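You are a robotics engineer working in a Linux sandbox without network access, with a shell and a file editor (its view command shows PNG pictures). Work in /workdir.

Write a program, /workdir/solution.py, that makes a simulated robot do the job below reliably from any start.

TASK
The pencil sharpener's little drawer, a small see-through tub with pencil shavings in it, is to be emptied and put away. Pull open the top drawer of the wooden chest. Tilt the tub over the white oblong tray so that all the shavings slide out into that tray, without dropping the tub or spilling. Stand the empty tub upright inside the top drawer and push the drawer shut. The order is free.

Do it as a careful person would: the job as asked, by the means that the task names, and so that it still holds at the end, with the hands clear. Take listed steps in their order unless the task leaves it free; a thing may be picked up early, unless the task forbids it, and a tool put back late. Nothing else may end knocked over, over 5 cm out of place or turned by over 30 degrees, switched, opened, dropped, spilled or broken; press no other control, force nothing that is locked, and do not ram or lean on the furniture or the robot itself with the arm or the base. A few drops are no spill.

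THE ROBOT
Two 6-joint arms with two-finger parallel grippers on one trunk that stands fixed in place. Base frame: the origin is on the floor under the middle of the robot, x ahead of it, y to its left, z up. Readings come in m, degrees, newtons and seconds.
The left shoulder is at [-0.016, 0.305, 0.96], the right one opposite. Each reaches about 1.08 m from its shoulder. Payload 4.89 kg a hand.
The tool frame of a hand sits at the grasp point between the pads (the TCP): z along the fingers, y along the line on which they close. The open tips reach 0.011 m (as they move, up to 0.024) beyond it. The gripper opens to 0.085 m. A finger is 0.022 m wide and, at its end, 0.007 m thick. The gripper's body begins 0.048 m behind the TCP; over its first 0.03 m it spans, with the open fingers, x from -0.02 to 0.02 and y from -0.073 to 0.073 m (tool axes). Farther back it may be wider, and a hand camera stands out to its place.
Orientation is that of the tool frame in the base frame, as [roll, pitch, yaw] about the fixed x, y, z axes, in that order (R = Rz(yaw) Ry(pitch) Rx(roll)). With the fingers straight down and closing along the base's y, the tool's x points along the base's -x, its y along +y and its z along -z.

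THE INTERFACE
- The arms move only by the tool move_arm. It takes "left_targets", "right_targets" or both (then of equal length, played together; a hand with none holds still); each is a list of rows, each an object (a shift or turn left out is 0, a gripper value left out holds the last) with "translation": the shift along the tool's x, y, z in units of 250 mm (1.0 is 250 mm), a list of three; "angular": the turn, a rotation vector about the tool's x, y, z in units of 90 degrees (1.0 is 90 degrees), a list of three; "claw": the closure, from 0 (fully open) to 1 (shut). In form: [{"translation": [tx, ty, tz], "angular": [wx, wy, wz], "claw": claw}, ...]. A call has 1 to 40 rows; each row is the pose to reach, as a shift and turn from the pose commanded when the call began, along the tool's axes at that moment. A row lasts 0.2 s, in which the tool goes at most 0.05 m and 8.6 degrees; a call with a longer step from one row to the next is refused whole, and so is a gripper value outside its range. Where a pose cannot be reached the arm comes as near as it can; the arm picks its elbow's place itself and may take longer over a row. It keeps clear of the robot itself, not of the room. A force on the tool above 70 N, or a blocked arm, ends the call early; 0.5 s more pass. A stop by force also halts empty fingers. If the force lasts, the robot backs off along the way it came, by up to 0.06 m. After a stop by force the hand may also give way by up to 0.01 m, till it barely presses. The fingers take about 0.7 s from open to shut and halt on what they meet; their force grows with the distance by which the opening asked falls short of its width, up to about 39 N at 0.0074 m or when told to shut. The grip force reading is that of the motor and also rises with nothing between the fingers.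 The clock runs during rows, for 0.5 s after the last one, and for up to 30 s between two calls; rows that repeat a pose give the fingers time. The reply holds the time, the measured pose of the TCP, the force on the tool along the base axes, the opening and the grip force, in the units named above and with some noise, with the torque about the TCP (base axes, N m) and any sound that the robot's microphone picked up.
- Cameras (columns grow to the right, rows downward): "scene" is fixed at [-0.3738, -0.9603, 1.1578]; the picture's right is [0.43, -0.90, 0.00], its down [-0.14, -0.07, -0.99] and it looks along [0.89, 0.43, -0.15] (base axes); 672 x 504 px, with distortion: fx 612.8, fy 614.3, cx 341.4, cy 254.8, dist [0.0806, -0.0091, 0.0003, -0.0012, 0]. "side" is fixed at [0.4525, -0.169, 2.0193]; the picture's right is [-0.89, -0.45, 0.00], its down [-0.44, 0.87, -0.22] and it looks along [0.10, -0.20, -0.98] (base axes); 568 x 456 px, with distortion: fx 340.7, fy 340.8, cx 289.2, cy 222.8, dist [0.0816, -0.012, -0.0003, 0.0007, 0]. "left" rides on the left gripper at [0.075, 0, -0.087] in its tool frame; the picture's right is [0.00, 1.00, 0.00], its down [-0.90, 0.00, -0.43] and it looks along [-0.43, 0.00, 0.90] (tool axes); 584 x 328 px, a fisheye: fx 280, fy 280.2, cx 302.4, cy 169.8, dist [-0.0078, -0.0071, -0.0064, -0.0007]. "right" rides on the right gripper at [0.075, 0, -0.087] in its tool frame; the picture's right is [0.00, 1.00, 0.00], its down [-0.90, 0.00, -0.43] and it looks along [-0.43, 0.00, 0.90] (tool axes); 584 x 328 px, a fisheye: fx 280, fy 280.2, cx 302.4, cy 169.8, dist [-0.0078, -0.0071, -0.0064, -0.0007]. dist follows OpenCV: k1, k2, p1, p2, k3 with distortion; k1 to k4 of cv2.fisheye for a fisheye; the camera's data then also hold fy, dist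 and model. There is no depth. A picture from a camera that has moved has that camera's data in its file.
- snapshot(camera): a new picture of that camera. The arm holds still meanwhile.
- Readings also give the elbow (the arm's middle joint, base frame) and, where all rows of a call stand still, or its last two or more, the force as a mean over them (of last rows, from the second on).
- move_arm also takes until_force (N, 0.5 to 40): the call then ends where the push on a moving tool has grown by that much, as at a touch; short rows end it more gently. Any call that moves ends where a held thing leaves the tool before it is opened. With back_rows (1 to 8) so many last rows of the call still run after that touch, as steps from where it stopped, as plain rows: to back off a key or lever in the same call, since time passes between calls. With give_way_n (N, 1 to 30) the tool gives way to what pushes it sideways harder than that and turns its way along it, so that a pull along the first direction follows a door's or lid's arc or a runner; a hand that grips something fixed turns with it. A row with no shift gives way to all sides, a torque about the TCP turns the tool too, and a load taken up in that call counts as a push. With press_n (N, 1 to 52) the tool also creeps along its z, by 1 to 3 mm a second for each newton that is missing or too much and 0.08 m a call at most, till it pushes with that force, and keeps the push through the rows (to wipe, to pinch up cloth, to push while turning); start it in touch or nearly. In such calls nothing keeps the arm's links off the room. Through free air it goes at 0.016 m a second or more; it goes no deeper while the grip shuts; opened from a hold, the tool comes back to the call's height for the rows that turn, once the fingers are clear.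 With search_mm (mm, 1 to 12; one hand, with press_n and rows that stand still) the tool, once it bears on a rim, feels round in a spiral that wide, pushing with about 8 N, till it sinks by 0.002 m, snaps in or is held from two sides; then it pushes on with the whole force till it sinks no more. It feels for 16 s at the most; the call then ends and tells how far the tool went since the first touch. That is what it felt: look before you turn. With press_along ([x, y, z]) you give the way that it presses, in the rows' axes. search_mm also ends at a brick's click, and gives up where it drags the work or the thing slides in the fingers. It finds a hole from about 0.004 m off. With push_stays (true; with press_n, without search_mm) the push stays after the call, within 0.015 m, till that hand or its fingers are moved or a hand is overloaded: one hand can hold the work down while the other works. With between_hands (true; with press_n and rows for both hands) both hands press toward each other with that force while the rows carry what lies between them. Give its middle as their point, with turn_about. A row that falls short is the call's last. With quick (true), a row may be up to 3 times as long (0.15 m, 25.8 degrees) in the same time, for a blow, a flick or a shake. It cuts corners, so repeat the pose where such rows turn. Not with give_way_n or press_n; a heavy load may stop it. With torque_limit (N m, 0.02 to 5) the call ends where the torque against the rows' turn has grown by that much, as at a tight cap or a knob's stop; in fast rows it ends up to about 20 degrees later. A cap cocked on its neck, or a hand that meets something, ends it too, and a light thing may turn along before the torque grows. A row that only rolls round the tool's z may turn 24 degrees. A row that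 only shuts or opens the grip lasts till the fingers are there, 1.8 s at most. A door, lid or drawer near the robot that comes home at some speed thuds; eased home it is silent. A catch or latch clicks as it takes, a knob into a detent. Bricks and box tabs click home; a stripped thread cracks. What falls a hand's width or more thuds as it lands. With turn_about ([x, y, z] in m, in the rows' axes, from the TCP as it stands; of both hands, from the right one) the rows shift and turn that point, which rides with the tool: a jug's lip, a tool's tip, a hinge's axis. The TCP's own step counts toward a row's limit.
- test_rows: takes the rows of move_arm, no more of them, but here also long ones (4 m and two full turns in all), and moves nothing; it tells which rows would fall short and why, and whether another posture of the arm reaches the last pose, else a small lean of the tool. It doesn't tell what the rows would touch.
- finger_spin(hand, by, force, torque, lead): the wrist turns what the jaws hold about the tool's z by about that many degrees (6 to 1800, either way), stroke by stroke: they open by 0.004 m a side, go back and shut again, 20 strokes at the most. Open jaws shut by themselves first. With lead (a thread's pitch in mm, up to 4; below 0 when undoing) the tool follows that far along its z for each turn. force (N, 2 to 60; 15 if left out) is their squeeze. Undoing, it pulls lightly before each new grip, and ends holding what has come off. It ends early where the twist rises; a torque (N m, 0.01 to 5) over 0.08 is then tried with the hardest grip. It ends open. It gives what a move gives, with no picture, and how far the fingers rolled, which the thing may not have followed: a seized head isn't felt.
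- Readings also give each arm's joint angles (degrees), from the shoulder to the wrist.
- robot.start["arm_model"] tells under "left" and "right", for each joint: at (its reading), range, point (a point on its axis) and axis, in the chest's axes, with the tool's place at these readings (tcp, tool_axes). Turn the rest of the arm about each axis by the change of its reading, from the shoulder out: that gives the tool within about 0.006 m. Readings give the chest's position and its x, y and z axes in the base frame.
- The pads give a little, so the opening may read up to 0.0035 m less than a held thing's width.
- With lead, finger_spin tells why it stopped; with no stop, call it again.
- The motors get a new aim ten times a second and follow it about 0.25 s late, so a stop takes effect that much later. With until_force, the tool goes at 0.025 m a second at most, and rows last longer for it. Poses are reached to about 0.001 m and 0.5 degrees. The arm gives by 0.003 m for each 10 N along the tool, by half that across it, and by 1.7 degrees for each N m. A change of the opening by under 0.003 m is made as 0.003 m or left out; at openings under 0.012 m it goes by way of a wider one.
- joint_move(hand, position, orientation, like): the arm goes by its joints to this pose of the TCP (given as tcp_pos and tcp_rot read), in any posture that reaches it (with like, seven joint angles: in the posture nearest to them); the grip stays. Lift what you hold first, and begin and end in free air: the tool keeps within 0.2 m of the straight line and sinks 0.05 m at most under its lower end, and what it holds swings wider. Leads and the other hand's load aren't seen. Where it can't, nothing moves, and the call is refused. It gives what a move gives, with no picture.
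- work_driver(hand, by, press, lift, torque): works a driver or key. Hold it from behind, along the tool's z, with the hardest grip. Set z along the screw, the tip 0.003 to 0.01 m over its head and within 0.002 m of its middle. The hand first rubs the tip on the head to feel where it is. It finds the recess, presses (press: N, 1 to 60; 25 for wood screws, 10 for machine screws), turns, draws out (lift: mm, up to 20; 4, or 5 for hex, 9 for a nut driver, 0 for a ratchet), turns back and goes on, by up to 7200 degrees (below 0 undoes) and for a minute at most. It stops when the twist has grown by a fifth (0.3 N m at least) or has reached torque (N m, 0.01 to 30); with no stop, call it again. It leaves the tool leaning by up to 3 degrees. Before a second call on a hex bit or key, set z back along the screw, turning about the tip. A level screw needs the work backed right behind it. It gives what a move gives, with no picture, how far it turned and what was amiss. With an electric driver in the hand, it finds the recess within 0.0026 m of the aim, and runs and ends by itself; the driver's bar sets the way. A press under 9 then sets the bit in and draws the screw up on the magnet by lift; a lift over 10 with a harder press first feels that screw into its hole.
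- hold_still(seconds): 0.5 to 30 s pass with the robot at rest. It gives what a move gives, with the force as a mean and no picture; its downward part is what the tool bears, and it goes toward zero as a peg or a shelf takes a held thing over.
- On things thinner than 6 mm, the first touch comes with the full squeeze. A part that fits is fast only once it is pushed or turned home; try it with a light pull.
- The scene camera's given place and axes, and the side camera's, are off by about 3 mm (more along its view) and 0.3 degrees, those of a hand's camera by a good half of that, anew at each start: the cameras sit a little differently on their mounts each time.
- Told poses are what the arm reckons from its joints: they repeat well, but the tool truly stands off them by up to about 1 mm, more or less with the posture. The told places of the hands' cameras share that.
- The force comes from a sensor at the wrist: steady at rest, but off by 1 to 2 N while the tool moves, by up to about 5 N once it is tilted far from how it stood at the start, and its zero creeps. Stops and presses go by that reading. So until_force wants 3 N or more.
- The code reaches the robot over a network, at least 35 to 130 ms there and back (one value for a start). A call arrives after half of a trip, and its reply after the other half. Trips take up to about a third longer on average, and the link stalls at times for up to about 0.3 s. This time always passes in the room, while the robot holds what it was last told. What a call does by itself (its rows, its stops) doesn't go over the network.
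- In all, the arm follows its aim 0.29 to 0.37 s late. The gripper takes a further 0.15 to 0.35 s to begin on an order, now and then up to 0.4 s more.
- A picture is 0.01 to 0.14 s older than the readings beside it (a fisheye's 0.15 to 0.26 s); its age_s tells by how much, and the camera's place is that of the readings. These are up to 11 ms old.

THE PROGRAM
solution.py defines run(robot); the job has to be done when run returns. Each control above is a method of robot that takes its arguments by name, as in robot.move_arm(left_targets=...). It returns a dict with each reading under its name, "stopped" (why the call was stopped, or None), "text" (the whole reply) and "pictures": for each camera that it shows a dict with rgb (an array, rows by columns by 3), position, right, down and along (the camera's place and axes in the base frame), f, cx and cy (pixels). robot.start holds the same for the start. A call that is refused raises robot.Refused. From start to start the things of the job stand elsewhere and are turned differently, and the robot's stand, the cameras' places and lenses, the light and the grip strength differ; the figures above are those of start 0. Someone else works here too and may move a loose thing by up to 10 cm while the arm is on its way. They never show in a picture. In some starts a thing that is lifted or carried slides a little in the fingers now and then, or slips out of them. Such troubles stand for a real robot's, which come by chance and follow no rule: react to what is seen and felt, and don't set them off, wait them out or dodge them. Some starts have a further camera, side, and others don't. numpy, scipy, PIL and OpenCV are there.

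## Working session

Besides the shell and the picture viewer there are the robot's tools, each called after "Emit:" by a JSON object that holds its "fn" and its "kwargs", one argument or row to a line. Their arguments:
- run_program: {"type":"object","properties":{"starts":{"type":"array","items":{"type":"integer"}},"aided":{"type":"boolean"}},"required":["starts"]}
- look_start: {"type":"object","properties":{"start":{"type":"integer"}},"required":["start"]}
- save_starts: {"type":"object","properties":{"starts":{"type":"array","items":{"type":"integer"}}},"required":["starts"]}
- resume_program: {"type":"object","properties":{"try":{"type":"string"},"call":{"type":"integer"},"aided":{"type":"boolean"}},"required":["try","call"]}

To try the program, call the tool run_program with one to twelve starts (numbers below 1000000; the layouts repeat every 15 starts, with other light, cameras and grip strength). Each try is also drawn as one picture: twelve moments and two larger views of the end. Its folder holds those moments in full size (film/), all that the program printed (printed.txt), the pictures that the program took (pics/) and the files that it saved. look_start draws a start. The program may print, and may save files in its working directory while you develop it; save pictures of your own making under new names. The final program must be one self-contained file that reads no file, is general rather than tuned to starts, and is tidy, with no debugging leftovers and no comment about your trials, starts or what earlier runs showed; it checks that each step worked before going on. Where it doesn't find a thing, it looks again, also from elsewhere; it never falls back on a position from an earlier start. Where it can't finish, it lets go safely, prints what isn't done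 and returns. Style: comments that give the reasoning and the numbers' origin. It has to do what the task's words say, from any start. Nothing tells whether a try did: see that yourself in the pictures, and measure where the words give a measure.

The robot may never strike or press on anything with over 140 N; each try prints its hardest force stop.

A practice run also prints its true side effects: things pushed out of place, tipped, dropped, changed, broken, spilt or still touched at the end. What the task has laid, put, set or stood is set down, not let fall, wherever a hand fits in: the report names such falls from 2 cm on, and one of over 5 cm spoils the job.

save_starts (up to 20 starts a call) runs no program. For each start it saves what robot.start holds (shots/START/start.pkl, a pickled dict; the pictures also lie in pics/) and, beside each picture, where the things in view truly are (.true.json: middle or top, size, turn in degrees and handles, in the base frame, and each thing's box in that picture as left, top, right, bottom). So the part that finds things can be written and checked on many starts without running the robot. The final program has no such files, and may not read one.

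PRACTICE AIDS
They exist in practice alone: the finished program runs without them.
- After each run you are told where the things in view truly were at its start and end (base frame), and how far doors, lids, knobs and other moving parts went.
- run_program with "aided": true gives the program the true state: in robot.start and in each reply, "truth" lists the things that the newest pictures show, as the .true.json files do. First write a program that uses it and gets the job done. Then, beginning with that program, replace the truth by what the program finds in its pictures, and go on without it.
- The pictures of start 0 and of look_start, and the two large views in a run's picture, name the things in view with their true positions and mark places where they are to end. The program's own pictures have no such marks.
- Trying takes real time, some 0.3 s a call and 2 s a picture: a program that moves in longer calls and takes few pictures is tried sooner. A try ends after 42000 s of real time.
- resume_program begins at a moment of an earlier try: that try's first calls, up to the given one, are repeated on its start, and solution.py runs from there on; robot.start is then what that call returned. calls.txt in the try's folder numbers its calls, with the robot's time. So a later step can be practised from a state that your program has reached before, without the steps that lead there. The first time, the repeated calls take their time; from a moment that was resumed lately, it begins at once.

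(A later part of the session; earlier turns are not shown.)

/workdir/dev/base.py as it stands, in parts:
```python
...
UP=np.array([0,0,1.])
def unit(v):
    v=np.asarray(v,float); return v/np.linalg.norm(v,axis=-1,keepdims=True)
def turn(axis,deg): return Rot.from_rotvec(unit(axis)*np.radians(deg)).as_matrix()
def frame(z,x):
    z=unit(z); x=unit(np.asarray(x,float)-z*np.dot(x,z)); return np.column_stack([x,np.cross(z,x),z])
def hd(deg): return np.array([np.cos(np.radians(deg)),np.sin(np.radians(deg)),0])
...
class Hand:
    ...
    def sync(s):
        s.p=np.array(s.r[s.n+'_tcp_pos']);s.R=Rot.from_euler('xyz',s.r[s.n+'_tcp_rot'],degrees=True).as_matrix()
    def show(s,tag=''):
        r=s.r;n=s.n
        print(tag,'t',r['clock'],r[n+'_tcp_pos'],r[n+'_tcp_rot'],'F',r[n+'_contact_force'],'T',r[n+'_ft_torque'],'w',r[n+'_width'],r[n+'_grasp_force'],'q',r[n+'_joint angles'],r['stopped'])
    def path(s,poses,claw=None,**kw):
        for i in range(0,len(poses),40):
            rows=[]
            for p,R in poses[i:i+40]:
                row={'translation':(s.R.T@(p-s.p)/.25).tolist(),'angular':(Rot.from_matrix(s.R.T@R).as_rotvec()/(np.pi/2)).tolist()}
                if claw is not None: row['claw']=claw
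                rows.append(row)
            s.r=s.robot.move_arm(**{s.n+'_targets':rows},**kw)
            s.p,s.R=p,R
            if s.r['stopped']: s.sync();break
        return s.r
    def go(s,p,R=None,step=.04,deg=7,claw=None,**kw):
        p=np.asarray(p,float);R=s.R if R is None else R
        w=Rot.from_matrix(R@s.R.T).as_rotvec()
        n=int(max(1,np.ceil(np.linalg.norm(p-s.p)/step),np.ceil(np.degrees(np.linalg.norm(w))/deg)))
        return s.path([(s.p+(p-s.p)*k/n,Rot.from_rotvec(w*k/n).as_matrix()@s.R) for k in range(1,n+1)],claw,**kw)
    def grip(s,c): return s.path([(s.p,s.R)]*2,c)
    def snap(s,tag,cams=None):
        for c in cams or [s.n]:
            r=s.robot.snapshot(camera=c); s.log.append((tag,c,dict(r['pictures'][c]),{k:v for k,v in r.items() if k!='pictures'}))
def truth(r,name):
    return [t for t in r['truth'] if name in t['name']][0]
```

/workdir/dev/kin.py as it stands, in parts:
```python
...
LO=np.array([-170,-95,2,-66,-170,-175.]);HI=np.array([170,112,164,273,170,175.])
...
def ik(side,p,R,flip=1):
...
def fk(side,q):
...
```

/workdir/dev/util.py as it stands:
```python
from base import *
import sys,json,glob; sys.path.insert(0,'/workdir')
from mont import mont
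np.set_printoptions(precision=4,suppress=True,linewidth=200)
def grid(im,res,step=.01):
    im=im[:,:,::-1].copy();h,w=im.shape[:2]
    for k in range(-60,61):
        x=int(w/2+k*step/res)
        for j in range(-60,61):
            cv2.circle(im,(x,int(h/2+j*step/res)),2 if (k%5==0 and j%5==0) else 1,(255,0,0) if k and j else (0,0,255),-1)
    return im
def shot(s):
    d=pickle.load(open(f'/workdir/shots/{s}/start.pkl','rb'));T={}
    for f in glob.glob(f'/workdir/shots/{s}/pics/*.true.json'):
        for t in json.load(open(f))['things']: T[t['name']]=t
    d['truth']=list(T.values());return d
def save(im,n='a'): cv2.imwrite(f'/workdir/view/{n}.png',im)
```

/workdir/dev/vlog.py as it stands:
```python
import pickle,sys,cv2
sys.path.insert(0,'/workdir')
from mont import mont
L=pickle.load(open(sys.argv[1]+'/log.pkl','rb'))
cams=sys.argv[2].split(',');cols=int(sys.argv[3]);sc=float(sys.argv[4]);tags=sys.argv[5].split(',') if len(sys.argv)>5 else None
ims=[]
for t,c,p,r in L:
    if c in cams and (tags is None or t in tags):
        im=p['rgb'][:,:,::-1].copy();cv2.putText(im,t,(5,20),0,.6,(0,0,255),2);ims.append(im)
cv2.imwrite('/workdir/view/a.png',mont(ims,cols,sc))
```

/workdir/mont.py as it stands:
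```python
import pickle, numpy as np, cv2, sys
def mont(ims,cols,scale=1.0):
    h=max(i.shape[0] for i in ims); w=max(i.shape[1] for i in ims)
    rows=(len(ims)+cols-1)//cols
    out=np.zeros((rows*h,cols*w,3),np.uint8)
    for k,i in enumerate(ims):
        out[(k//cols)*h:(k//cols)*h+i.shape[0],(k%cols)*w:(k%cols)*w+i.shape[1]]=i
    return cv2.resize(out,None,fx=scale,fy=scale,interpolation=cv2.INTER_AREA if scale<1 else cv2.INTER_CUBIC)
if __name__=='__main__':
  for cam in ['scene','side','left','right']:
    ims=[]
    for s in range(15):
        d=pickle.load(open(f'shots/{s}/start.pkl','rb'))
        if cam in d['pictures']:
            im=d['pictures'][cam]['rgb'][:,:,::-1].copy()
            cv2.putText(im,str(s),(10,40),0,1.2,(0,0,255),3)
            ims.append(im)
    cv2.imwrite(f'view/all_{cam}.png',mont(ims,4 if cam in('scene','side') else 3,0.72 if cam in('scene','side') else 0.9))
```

View /workdir/view/a.png

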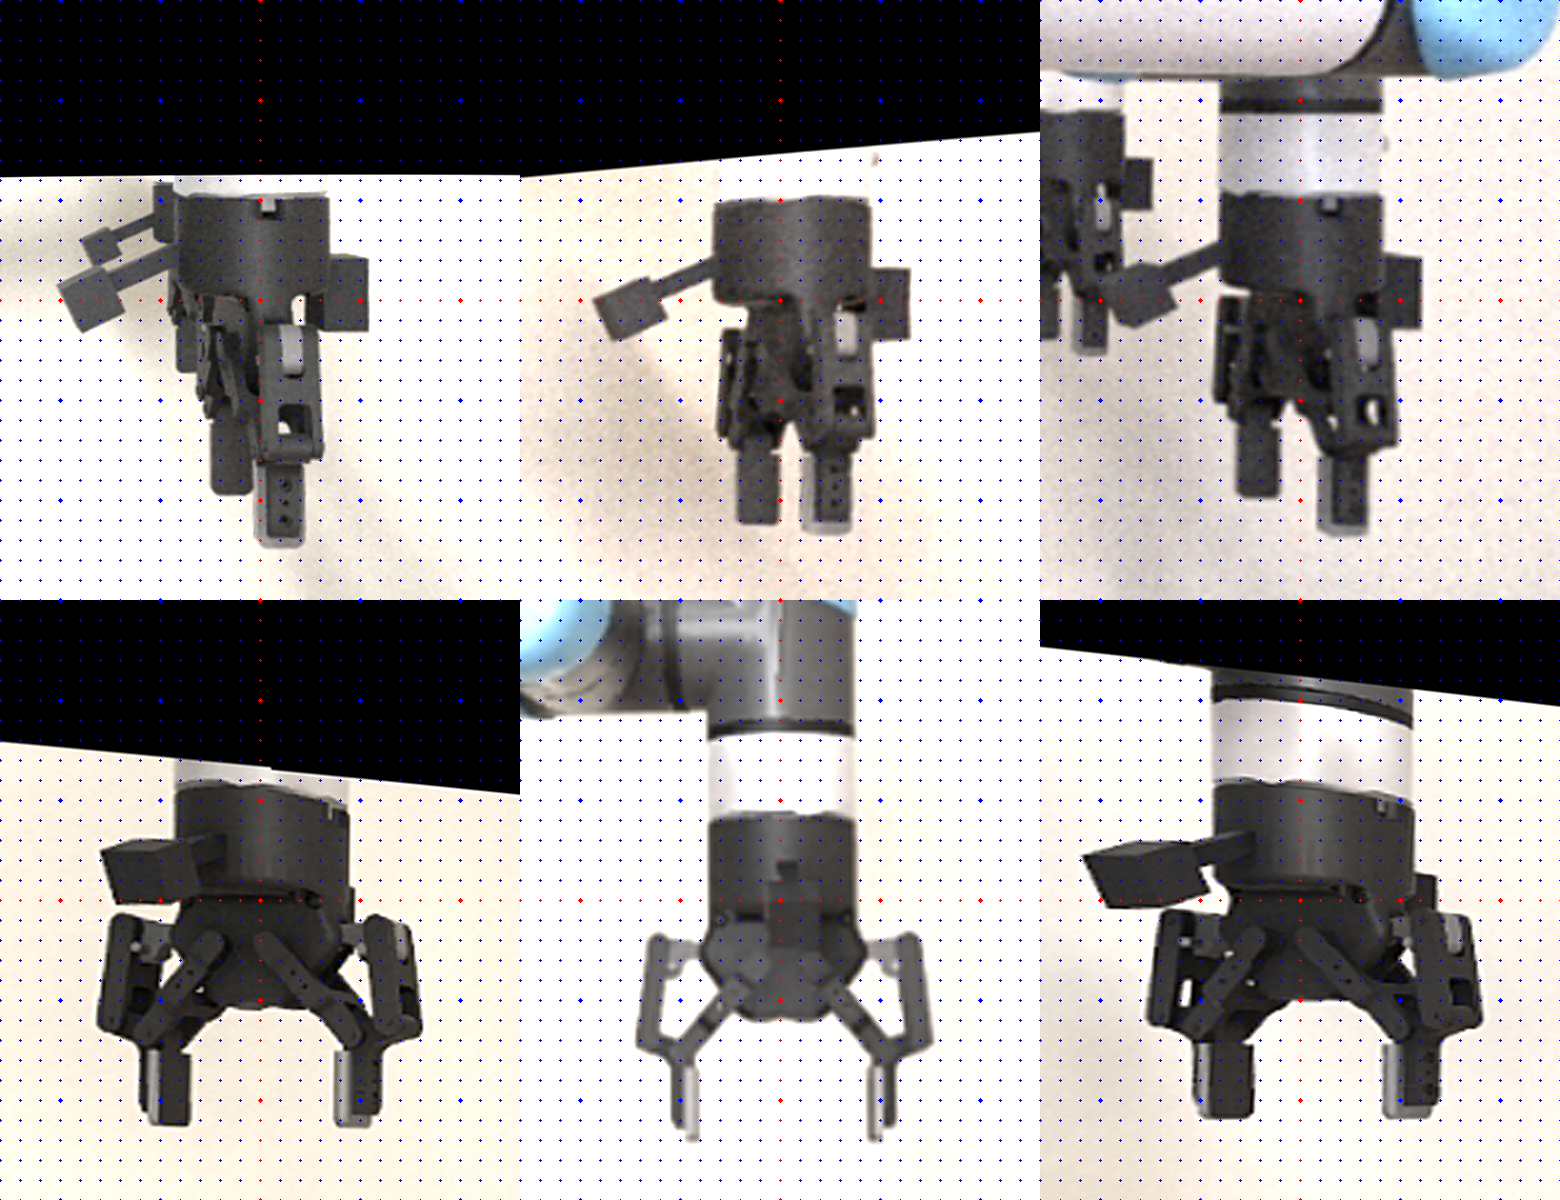

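View /workdir/view/b.png

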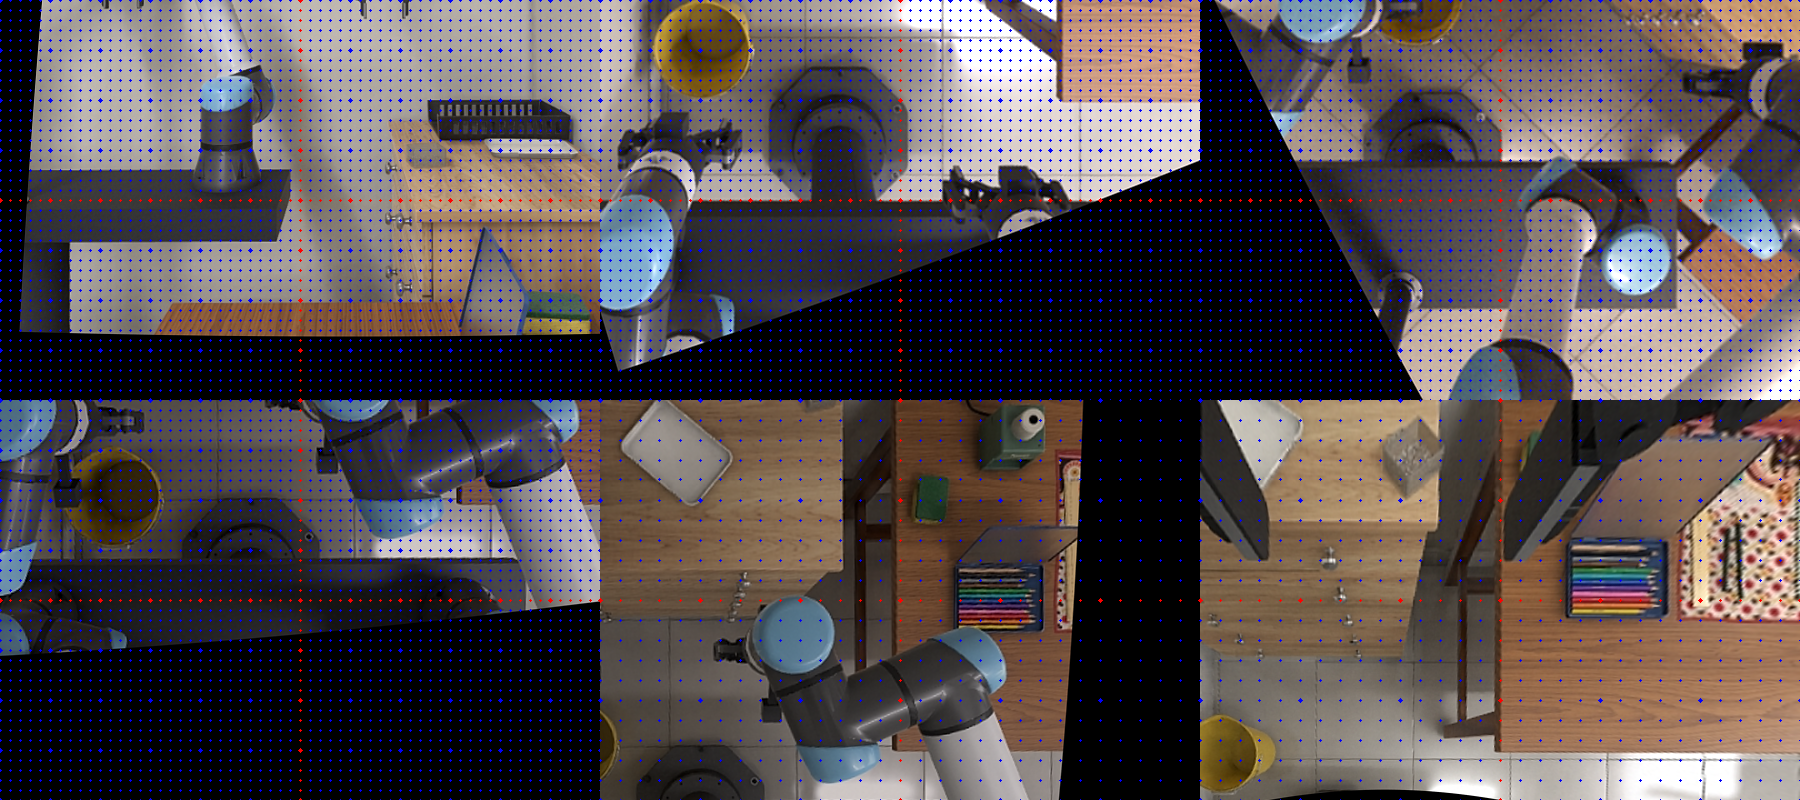

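```bash
cd /workdir/dev
python3 - <<'E'
s=open('base.py').read()
s=s.replace("if s.r['stopped']: s.sync();break","if s.r['stopped'] or np.linalg.norm(s.r[s.n+'_tcp_pos']-p)>.006: print('SHORT',s.r['text'][:300],p);s.sync();break")
s=s.replace("{k:v for k,v in r.items() if k!='pictures'}","{k:v for k,v in {**s.r,**r}.items() if k!='pictures'}")
open('base.py','w').write(s)
E
cat > ex2.py <<'E'
def plan(T):
    tub=truth(T,'tub');tray=truth(T,'tray')
    c=np.array(tub['centre'])+.0075*hd(tub['yaw']+90);c[2]=.84
    f=hd(tub['yaw']-90);ph=np.radians(50)
    R=frame(f*np.sin(ph)-UP*np.cos(ph),UP);p=c+[0,0,.023]-.008*f
    lip=R.T@(c+f*.0315+UP*.04-p)
    R1=turn(UP,100+34)@R;ax=hd(190)
    L=np.array([.853,-.028,.84+.085])
    def pose(th):
        R2=turn(ax,th)@R1
        return L-UP*np.interp(th,[0,60,100,135],[0,.03,.04,.02])-R2@lip,R2
    return p,R,pose
def run(robot):
    T=robot.start
    dr=truth(T,'top chest')
    H=Hand(robot,'right')
    try:
        k=np.array(dr['handles'][1]);Rk=frame([1,0,-1],[-1,0,0])
        H.go(k-.08*Rk[:,2],Rk,claw=.3);H.go(k-.004*Rk[:,2],step=.01,until_force=8);H.show('at');H.snap('k',['right','scene'])
        H.grip(1);H.show('grip');H.snap('kg',['right','scene'])
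        for d in (.005,.005,.01,.02,.06,.1,.08):
            H.go(H.p-[d,0,0],step=.01);H.show('pull')
        H.snap('kp',['right','scene'])
        H.grip(0);H.go(H.p-.08*Rk[:,2]);H.go([.5,-.1,1.0]);H.go([.62,0,1.05],frame(-UP,[-1,0,0]));H.snap('in',['right','side','left'])
        p,R,pose=plan(T)
        q=ik('right',p+[0,0,.1],R);q0=ik('right',H.p,H.R)
        H.path([fk('right',q0+(q-q0)*t)[:2] for t in np.linspace(0,1,35)[1:]]);H.show('pre');H.snap('pre')
        H.go(p-.06*R[:,2]);H.snap('pre2')
        H.go(p,step=.01,until_force=6);H.show('at');H.snap('at',['right','scene'])
        H.grip(1);H.show('grip');H.snap('g',['right','scene'])
        H.go(p+[0,0,.05],step=.01);H.show('lift')
        H.go(*pose(0),step=.02,deg=5);H.show('over');th0=0
        for th in (30,50,60,70,80,90,100,110,120,135):
            H.path([pose(t) for t in np.arange(th0+2.5,th+1,2.5)]+[pose(th)]*4);th0=th;H.show(th);H.snap(f'p{th}',['right','scene']);print([t for t in H.log[-1][3]['truth'] if 'drawer' not in t['name']])
        H.path([pose(t) for t in np.arange(130,-1,-5)]);H.show();H.snap('back',['right','scene','side'])
    finally:
        pickle.dump(H.log,open('log.pkl','wb'))
E
cat > t.py <<'E'
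from util import *
from kin import *
exec(open('ex2.py').read())
p,R,pose=plan(shot(1));print(ik('right',p,R))
for t in range(0,140,15): print(t,pose(t)[0],ik('right',*pose(t)),(pose(t)[0]+pose(t)[1]@[.08,0,-.098])[2]-.86)
E
python3 t.py; (cat base.py; tail -n +2 kin.py; cat ex2.py) > ../solution.py
```

```text
[  16.1159   50.2519   84.0761  171.7149  126.0024 -142.4326]
0 [ 0.8599 -0.0669  0.908 ] [ 2.5053 58.3821 46.9868 96.5332 40.5799 78.4331] 0.172276741198799
15 [ 0.8604 -0.0699  0.9113] [ 5.4584 57.0547 44.1331 98.0143 55.1259 84.4614] 0.17746562848304015
30 [ 0.8604 -0.0701  0.915 ] [ 9.2478 57.4025 39.3441 96.4728 70.0018 89.1995] 0.17447905643873696
45 [ 0.8599 -0.0673  0.9184] [13.5745 59.8035 32.3627 92.4788 85.0098 93.5882] 0.1630094424095011
60 [ 0.859  -0.0619  0.9207] [18.0811 65.0093 21.7793 85.3687 99.8997 98.2041] 0.1433273090313273
75 [ 0.8576 -0.0542  0.925 ] [ 22.4063  76.3371   0.      70.6162 114.3777 103.643 ] 0.12001284856201089
90 [ 0.856  -0.0447  0.927 ] [ 26.2412  78.0226   0.      64.8154 128.1073 110.8205] 0.09064934665073665
105 [ 0.8541 -0.0341  0.9304] [ 29.3615  79.9375   0.      54.6014 140.6083 121.4936] 0.06108946398158699
120 [ 0.8521 -0.023   0.9391] [ 31.6277  81.5548   0.      36.1948 150.8723 139.2181] 0.03747913926109958
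135 [ 0.8502 -0.0123  0.945 ] [ 32.966   83.8204   0.       6.4584 156.5248 168.3783] 0.013797220078970662
```

```bash
cd /workdir/dev && cat > ex2.py <<'E'
def ok(Q):
    Q=np.array(Q);return min((Q-LO-[0,0,15,0,180,0]).min(),(HI-Q).min()) if np.abs(np.diff(Q,axis=0)).max()<40 else -99
def plan(T,beta=0,sides=(-90,90)):
    tub=truth(T,'tub');tray=truth(T,'tray');best=(-1e9,)
    c=np.array(tub['centre'])+.0075*hd(tub['yaw']+90);c[2]=.84
    for side in sides:
      f=hd(tub['yaw']+side);ph=np.radians(50)
      R=frame(f*np.sin(ph)-UP*np.cos(ph),UP);p=c+[0,0,.023]-.008*f
      lip=R.T@(c+f*.0315+UP*.04+np.sign(beta)*.038*np.cross(UP,f)-p)
      for dy in range(-240,241,10):
        def pose(th,R=R,lip=lip,dy=dy,side=side):
            R2=turn(hd(tub['yaw']+side+dy+90+beta),th)@turn(UP,dy)@R
            return np.array(tray['centre'])+UP*np.interp(th,[0,60,100,135],[.075,.045,.035,.055])-R2@lip,R2
        Q=[ik('right',p+(pose(0)[0]-p)*t,turn(UP,dy*t)@R) for t in np.linspace(0,1,30)]+[ik('right',*pose(t)) for t in range(0,136,5)]
        m=ok(Q)-abs(dy)*.02
        if m>best[0] and abs(dy)<180: best=(m,side,dy,p,R,pose)
    print(best[:3])
    return best[3:]
def run(robot):
    T=robot.start
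    dr=truth(T,'top chest');u=-unit(dr['axis']);v=np.cross(UP,u)
    H=Hand(robot,'right')
    try:
        k=np.array(dr['handles'][1]);Rk=frame(u-UP,-u)
        H.go(k-.15*u+.25*UP,Rk,claw=.3);H.go(k-.08*Rk[:,2],Rk,claw=.3);H.go(k-.004*Rk[:,2],step=.01,until_force=8);H.show('at');H.snap('k',['right','scene'])
        H.grip(1);H.show('grip');H.snap('kg',['right','scene'])
        for d in (.005,.005,.01,.02,.06,.05):
            H.go(H.p-d*u,step=.01);H.show('pull')
        H.go(H.p-.1*u,frame(-UP,-u),step=.01,deg=3);H.show('pull')
        H.snap('kp',['right','scene'])
        H.grip(0);H.go(H.p+.25*UP);H.go(k-.1*u+.15*v+.3*UP);H.snap('in',['right','side','left'])
        p,R,pose=plan(T)
        q=ik('right',p+[0,0,.1],R);q0=ik('right',H.p,H.R)
        H.path([fk('right',q0+(q-q0)*t)[:2] for t in np.linspace(0,1,40)[1:]]);H.show('pre');H.snap('pre')
        H.go(p-.06*R[:,2]);H.snap('pre2')
        H.go(p,step=.01,until_force=6);H.show('at');H.snap('at',['right','scene'])
        H.grip(1);H.show('grip');H.snap('g',['right','scene'])
        H.go(p+[0,0,.05],step=.01);H.show('lift')
        H.go(*pose(0),step=.02,deg=5);H.show('over');th0=0
        for th in (30,50,60,70,80,90,100,110,120,135):
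            H.path([pose(t) for t in np.arange(th0+2.5,th+1,2.5)]+[pose(th)]*4);th0=th;H.show(th);H.snap(f'p{th}',['right','scene']);print([t for t in H.log[-1][3]['truth'] if 'tub' in t['name']])
        H.path([pose(t) for t in np.arange(130,-1,-5)]);H.show();H.snap('back',['right','scene','side'])
    finally:
        pickle.dump(H.log,open('log.pkl','wb'))
E
sed -i 's/shot(1)/shot(0)/' t.py; python3 t.py; (cat base.py; tail -n +2 kin.py; cat ex2.py) > ../solution.py
```

```text
(np.float64(7.372302736294517), 90, -10)
[ -39.534    36.2369  109.9737  170.7576  135.0366 -122.8416]
0 [ 0.8329 -0.6718  0.906 ] [-14.7201  60.7109  41.3325  87.8201 138.4621 -71.2922] 0.170276741198799
15 [ 0.8343 -0.6691  0.9093] [-17.6241  56.0566  45.486   95.035  124.4658 -78.6036] 0.17546562848304015
30 [ 0.8344 -0.6689  0.913 ] [-21.4596  52.1236  49.2028  99.3138 109.9026 -84.1065] 0.17247905643873696
45 [ 0.8331 -0.6714  0.9164] [-25.9964  49.2026  52.5801 101.6949  94.9992 -88.9926] 0.1610094424095011
60 [ 0.8307 -0.6763  0.9187] [-30.9053  47.5961  55.432  102.34    80.0235 -93.9654] 0.1413273090313273
75 [ 0.8271 -0.6833  0.923 ] [-35.7907  47.3608  57.1842 100.4688  65.3134 -99.683 ] 0.11801284856201111
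90 [ 0.8227 -0.6919  0.925 ] [ -40.2565   48.7066   57.7708   95.586    51.2694 -107.0947] 0.08864934665073665
105 [ 0.8178 -0.7015  0.9284] [ -43.9734   51.5351   56.086    84.9891   38.4206 -118.0193] 0.05908946398158699
120 [ 0.8127 -0.7115  0.9371] [ -46.7136   56.5063   49.2817   62.9644   27.7955 -136.3332] 0.03547913926109958
135 [ 0.8078 -0.7212  0.943 ] [ -48.3455   69.2754   27.9235   20.7141   21.8967 -167.4277] 0.011797220078970772
```

Emit:
{"fn": "run_program", "kwargs": {
  "starts": [0],
  "aided": true
}}

```text
start 0: the program ran to its end; ended at 78 s after 69 calls; force stops 0; side effects: shavings tub is still touched; picture: runs/003_start0/film.png
truly, at the start (base frame, m): top chest drawer middle [0.724, -0.582, 0.734], slid to 0.0 (shut 0.0, open 0.343); shavings tub middle [0.523, -0.851, 0.86], turned 163.0 degrees; palette tray middle [0.815, -0.707, 0.848], turned -67.0 degrees
truly, at the end (base frame, m): top chest drawer middle [0.724, -0.582, 0.734], slid to 0.0 (shut 0.0, open 0.343); shavings tub middle [0.834, -0.673, 0.902], turned 153.0 degrees; palette tray middle [0.815, -0.707, 0.848], turned -67.0 degrees; paper tray middle [0.973, -0.478, 0.872], turned -135.0 degrees; second chest drawer middle [0.723, -0.581, 0.596], slid to 0.0 (shut 0.0, open 0.343)
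truly, parts that move: top chest drawer slides from 0 (shut) to 343 (open) mm: 0 at the start, 0 to 0 on the way, 0 at the end; second chest drawer slides from 0 (shut) to 343 (open) mm: 0 at the start, 0 to 0 on the way, 0 at the end
0.1, -93.9] None
[{'name': 'shavings tub', 'centre': [0.832, -0.675, 0.914], 'size': [0.076, 0.078, 0.04], 'yaw': 153.0, 'tilt': 60, 'foot_top_z': [0.871, 0.958]}]
70 t 56.3 [0.8292, -0.6805, 0.9209] [-180.0, 19.8, -116.9] F [0.7, 0.5, -0.5] T [-0.05, 0.12, 0.01] w 0.076 38.3 q [-34.1, 47.4, 0.0, 56.6, 101.5, 70.3, -97.6] None
[{'name': 'shavings tub', 'centre': [0.83, -0.679, 0.918], 'size': [0.076, 0.078, 0.04], 'yaw': 153.0, 'tilt': 70, 'foot_top_z': [0.875, 0.962]}]
80 t 58.7 [0.8264, -0.6859, 0.9225] [180.0, 30.1, -116.9] F [1.2, 1.4, -0.2] T [-0.16, 0.18, 0.0] w 0.076 38.5 q [-37.3, 47.8, 0.0, 57.5, 99.3, 60.4, -102.0] None
[{'name': 'shavings tub', 'centre': [0.828, -0.684, 0.921], 'size': [0.076, 0.078, 0.04], 'yaw': 153.0, 'tilt': 80, 'foot_top_z': [0.879, 0.962]}]
90 t 61.1 [0.823, -0.6922, 0.9237] [179.9, 40.0, -117.1] F [0.5, 0.9, -1.3] T [-0.01, 0.05, -0.02] w 0.076 37.6 q [-40.2, 48.9, 0.0, 57.6, 95.5, 51.3, -107.1] None
[{'name': 'shavings tub', 'centre': [0.824, -0.69, 0.922], 'size': [0.076, 0.078, 0.04], 'yaw': 153.0, 'tilt': 90, 'foot_top_z': [0.883, 0.961]}]
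100 t 63.6 [0.8202, -0.698, 0.9241] [-180.0, 49.9, -117.0] F [0.4, 1.2, -1.2] T [0.01, 0.0, -0.01] w 0.076 38.7 q [-42.8, 50.7, 0.0, 57.0, 89.7, 42.7, -113.7] None
[{'name': 'shavings tub', 'centre': [0.822, -0.696, 0.923], 'size': [0.076, 0.078, 0.04], 'yaw': 153.0, 'tilt': 100, 'foot_top_z': [0.881, 0.964]}]
110 t 66.0 [0.817, -0.7048, 0.9311] [179.8, 60.0, -117.2] F [0.7, 0.1, -0.5] T [0.03, 0.07, 0.06] w 0.076 38.8 q [-45.0, 52.9, 0.0, 54.5, 79.4, 34.5, -122.8] None
[{'name': 'shavings tub', 'centre': [0.818, -0.703, 0.93], 'size': [0.076, 0.078, 0.04], 'yaw': 153.0, 'tilt': 110, 'foot_top_z': [0.887, 0.974]}]
120 t 68.4 [0.8131, -0.7115, 0.9358] [179.8, 70.0, -117.4] F [1.6, 1.1, 0.0] T [-0.08, 0.09, 0.11] w 0.076 38.1 q [-46.7, 56.4, 0.0, 49.8, 63.7, 27.6, -135.9] None
[{'name': 'shavings tub', 'centre': [0.814, -0.71, 0.936], 'size': [0.076, 0.078, 0.04], 'yaw': 153.0, 'tilt': 120, 'foot_top_z': [0.892, 0.979]}]
135 t 71.3 [0.8089, -0.7213, 0.9418] [176.6, 84.8, -120.2] F [0.5, 1.4, 0.0] T [-0.05, 0.01, -0.05] w 0.076 38.4 q [-48.3, 69.6, 0.0, 27.2, 20.7, 22.1, -166.8] None
[{'name': 'shavings tub', 'centre': [0.81, -0.72, 0.942], 'size': [0.076, 0.078, 0.04], 'yaw': 153.0, 'tilt': 135, 'foot_top_z': [0.9, 0.984]}]
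 t 77.5 [0.8343, -0.6711, 0.9048] [179.7, -49.9, -116.8] F [-0.5, 0.0, 2.8] T [0.24, -0.23, 0.05] w 0.076 38.3 q [-14.7, 61.2, 0.0, 40.5, 87.2, 138.4, -71.2] None
```

```bash
cd /workdir && head -22 runs/003_start0/printed.txt | cut -c1-260; python3 dev/vlog.py runs/003_start0 right 4 0.8
```

```text
SHORT clock: 2.1
left_tcp_pos: [0.4742, -0.0116, 1.1562]
left_tcp_rot: [180.0, 0.0, -180.0]
left_contact_force: [0.2, -0.1, -0.2]
left_ft_torque: [0.0, 0.03, 0.01]
left_width: 0.085
left_grasp_force: 0.1
left_joint angles: [33.2, 12.5, 0.0, 74.2, 86.6, 90.0, 33.2]
left_elbow: [0.133, 0.3641, 1.3749]
right [ 0.35293398 -0.49593398  1.        ]
SHORT clock: 3.6
left_tcp_pos: [0.4743, -0.0116, 1.1562]
left_tcp_rot: [180.0, 0.0, -180.0]
left_contact_force: [-0.2, 0.1, -0.2]
left_ft_torque: [-0.02, -0.03, -0.01]
left_width: 0.085
left_grasp_force: 0.0
left_joint angles: [33.2, 12.5, 0.0, 74.2, 86.6, 90.0, 33.3]
left_elbow: [0.133, 0.3641, 1.3749]
r [ 0.419      -0.562       0.80656854]
SHORT clock: 4.5
left_tcp_pos: [0.4743, -0.0115, 1.1562]
```

View /workdir/view/a.png

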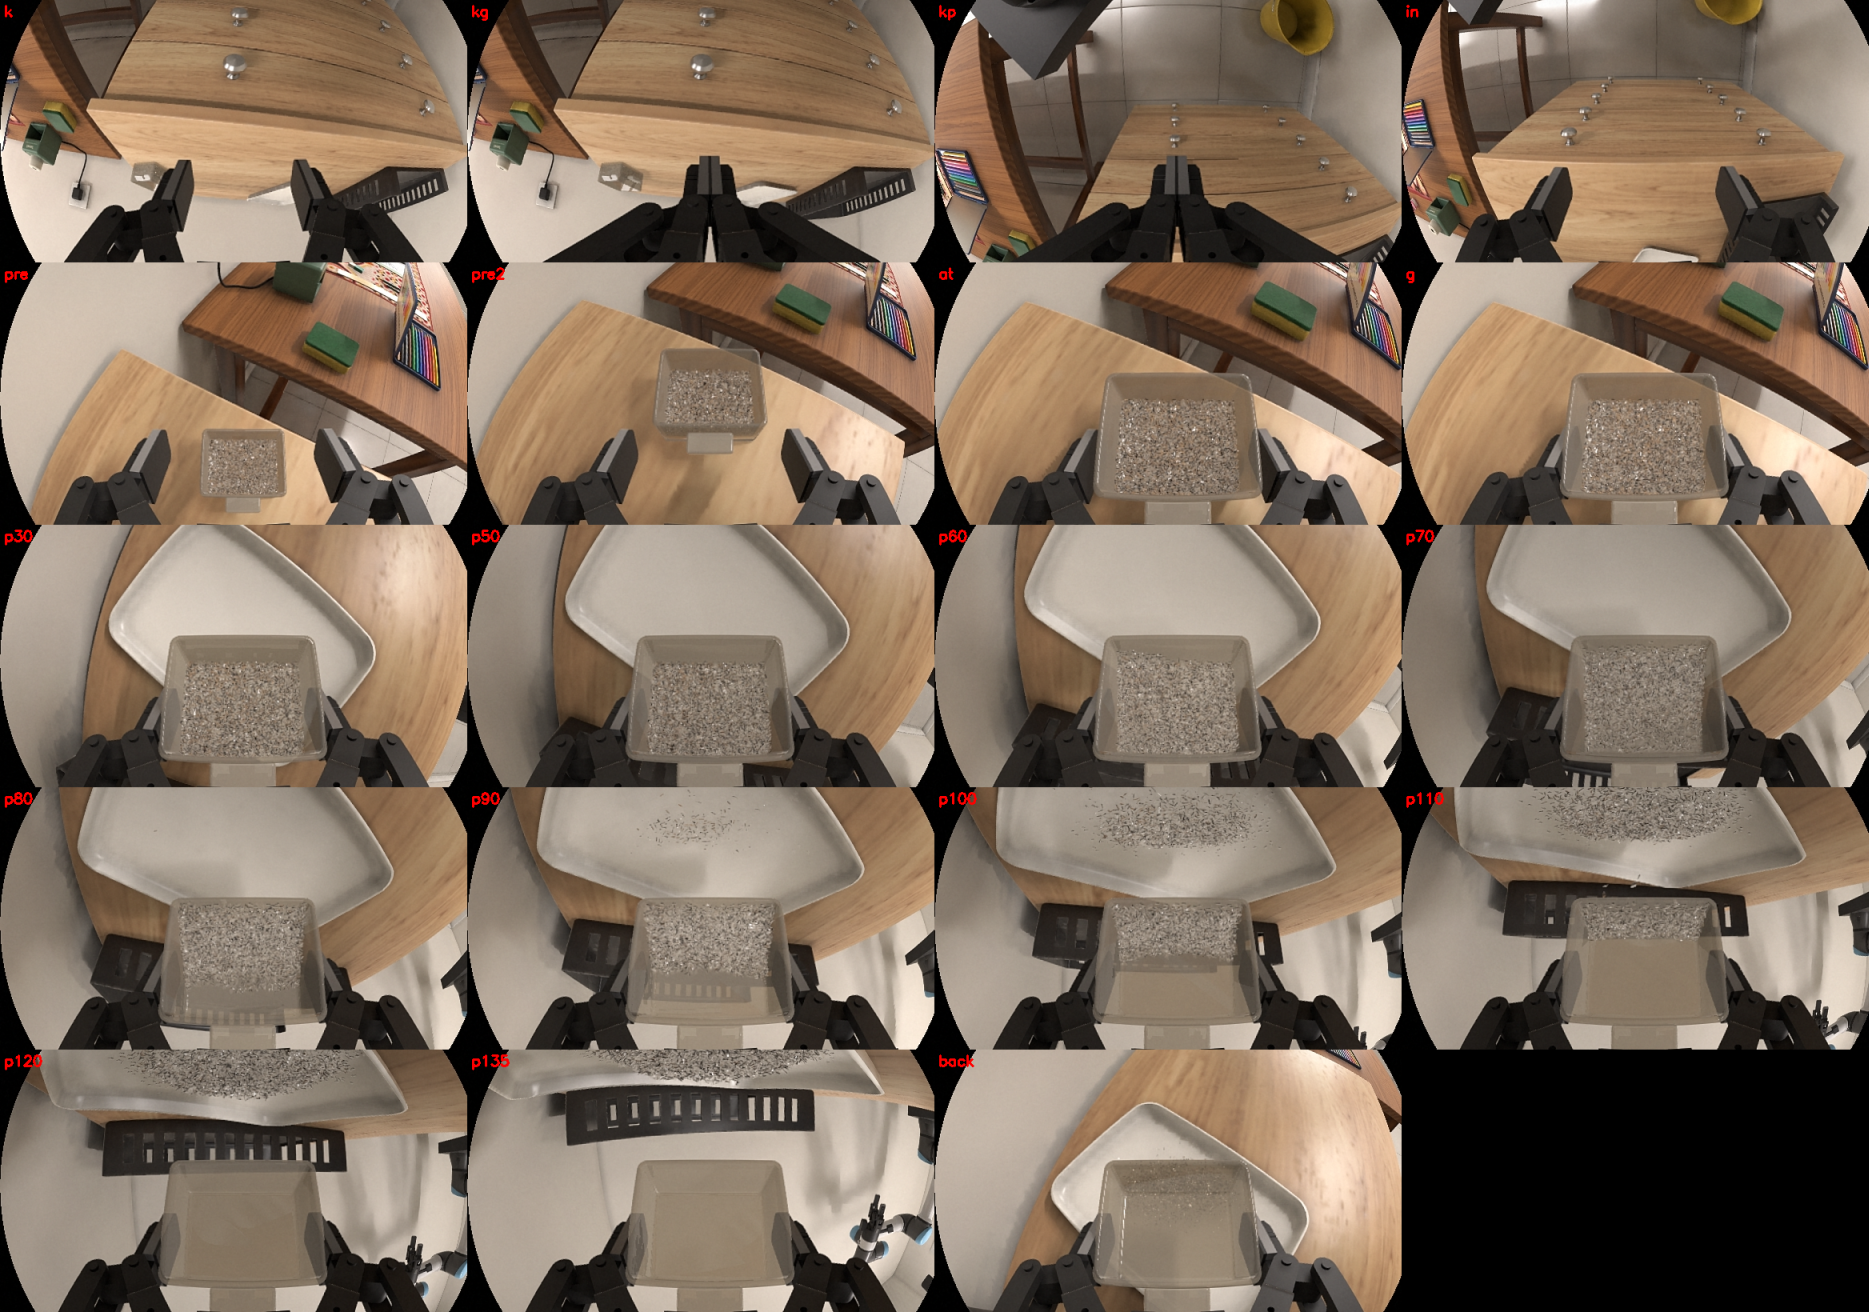

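```bash
cd /workdir && grep -E "^(at|grip|pull|pre|lift|over)" runs/003_start0/printed.txt | cut -c1-260; cd dev; python3 - <<'E'
from util import *
from kin import *
u=hd(-45);k=np.array([.459,-.602,.75]);Rk=frame(u-UP,-u)
for p in (k-.15*u+.25*UP,k-.08*Rk[:,2],k,k-.1*u,k-.2*u): print(ik('right',p,Rk))
E
cd ..; python3 dev/vlog.py runs/003_start0 scene,side 3 0.8 p90,p110,p120,p135,back
```

```text
at t 4.5 [0.3861, -0.5247, 0.9512] [-176.8, 37.0, 144.8] F [0.6, -0.3, 2.8] T [0.19, 0.22, -0.03] w 0.0593 0.1 q [-41.0, -31.5, 0.0, 159.0, 164.6, 89.7, -4.7] None
grip t 6.7 [0.3861, -0.5247, 0.9512] [-176.8, 37.0, 144.8] F [0.5, -0.2, 3.0] T [0.2, 0.21, -0.03] w 0.0 30.6 q [-41.0, -31.5, 0.0, 159.0, 164.6, 89.7, -4.7] None
pull t 7.8 [0.3861, -0.5247, 0.9512] [-176.8, 37.0, 144.8] F [0.5, 0.1, 3.0] T [0.18, 0.22, -0.05] w 0.0 30.4 q [-41.0, -31.5, 0.0, 159.0, 164.6, 89.7, -4.7] None
pull t 8.6 [0.3861, -0.5247, 0.9512] [-176.8, 37.0, 144.8] F [0.8, 0.0, 3.2] T [0.19, 0.26, -0.06] w 0.0 30.2 q [-41.0, -31.5, 0.0, 159.0, 164.6, 89.7, -4.7] None
pull t 9.5 [0.3861, -0.5247, 0.9512] [-176.8, 37.0, 144.8] F [0.7, 0.1, 2.9] T [0.16, 0.23, -0.06] w 0.0 30.3 q [-41.0, -31.5, 0.0, 159.0, 164.6, 89.7, -4.7] None
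pull t 10.4 [0.3861, -0.5247, 0.9512] [-176.8, 37.0, 144.8] F [0.6, -0.1, 2.7] T [0.17, 0.2, -0.04] w 0.0 30.1 q [-41.0, -31.5, 0.0, 159.0, 164.6, 89.7, -4.7] None
pull t 11.3 [0.3861, -0.5247, 0.9512] [-176.8, 37.0, 144.8] F [0.7, 0.3, 2.9] T [0.14, 0.23, -0.07] w 0.0 29.6 q [-41.0, -31.5, 0.0, 159.0, 164.6, 89.7, -4.7] None
pull t 12.2 [0.3861, -0.5247, 0.9512] [-176.8, 37.0, 144.8] F [0.6, 0.0, 3.0] T [0.17, 0.22, -0.04] w 0.0 30.6 q [-41.0, -31.5, 0.0, 159.0, 164.6, 89.7, -4.7] None
pull t 15.5 [0.3158, -0.454, 0.9515] [-179.8, 0.1, 135.1] F [-0.8, -0.9, 1.3] T [0.12, -0.12, -0.01] w 0.0 30.2 q [-38.7, -37.3, 0.0, 142.8, 105.6, 90.2, 6.3] None
pre t 31.0 [0.524, -0.8505, 0.9627] [179.8, -50.1, -106.8] F [-0.2, 1.0, 2.9] T [0.19, -0.14, 0.04] w 0.085 0.1 q [-39.5, 25.5, 0.0, 107.4, 157.4, 135.1, -122.9] None
at t 35.3 [0.5233, -0.8506, 0.8629] [179.8, -50.1, -106.8] F [-0.6, 0.5, 2.6] T [0.2, -0.16, 0.1] w 0.085 0.1 q [-39.5, 36.3, 0.0, 109.9, 170.7, 135.1, -122.9] None
grip t 37.9 [0.5233, -0.8505, 0.8631] [179.8, -50.1, -106.8] F [-0.6, 0.2, 2.5] T [0.22, -0.14, 0.07] w 0.076 38.1 q [-39.5, 36.3, 0.0, 109.9, 170.7, 135.2, -122.9] None
lift t 39.9 [0.5231, -0.8502, 0.9122] [179.8, -50.1, -106.8] F [-0.3, -0.3, 1.9] T [0.22, -0.15, 0.03] w 0.076 38.7 q [-39.5, 30.6, 0.0, 109.2, 164.3, 135.2, -122.9] None
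over t 44.2 [0.8336, -0.6711, 0.9041] [179.9, -50.2, -116.7] F [0.0, 0.6, 2.3] T [0.14, -0.17, 0.04] w 0.076 38.2 q [-14.6, 60.9, 0.0, 41.4, 88.0, 138.7, -71.4] None
[-34.242  -49.2881 159.6148 154.8187  97.5846   7.6519]
[-39.1568  45.7107 161.1819 251.7433  94.1282   4.1389]
[-40.4631  54.7559 150.4309 250.0969  93.2064   3.2114]
[-37.5384  74.3714 160.817  279.9448  95.2687   5.2911]
[-27.2285 108.36   165.447  -42.5931 102.4639  12.7698]
```

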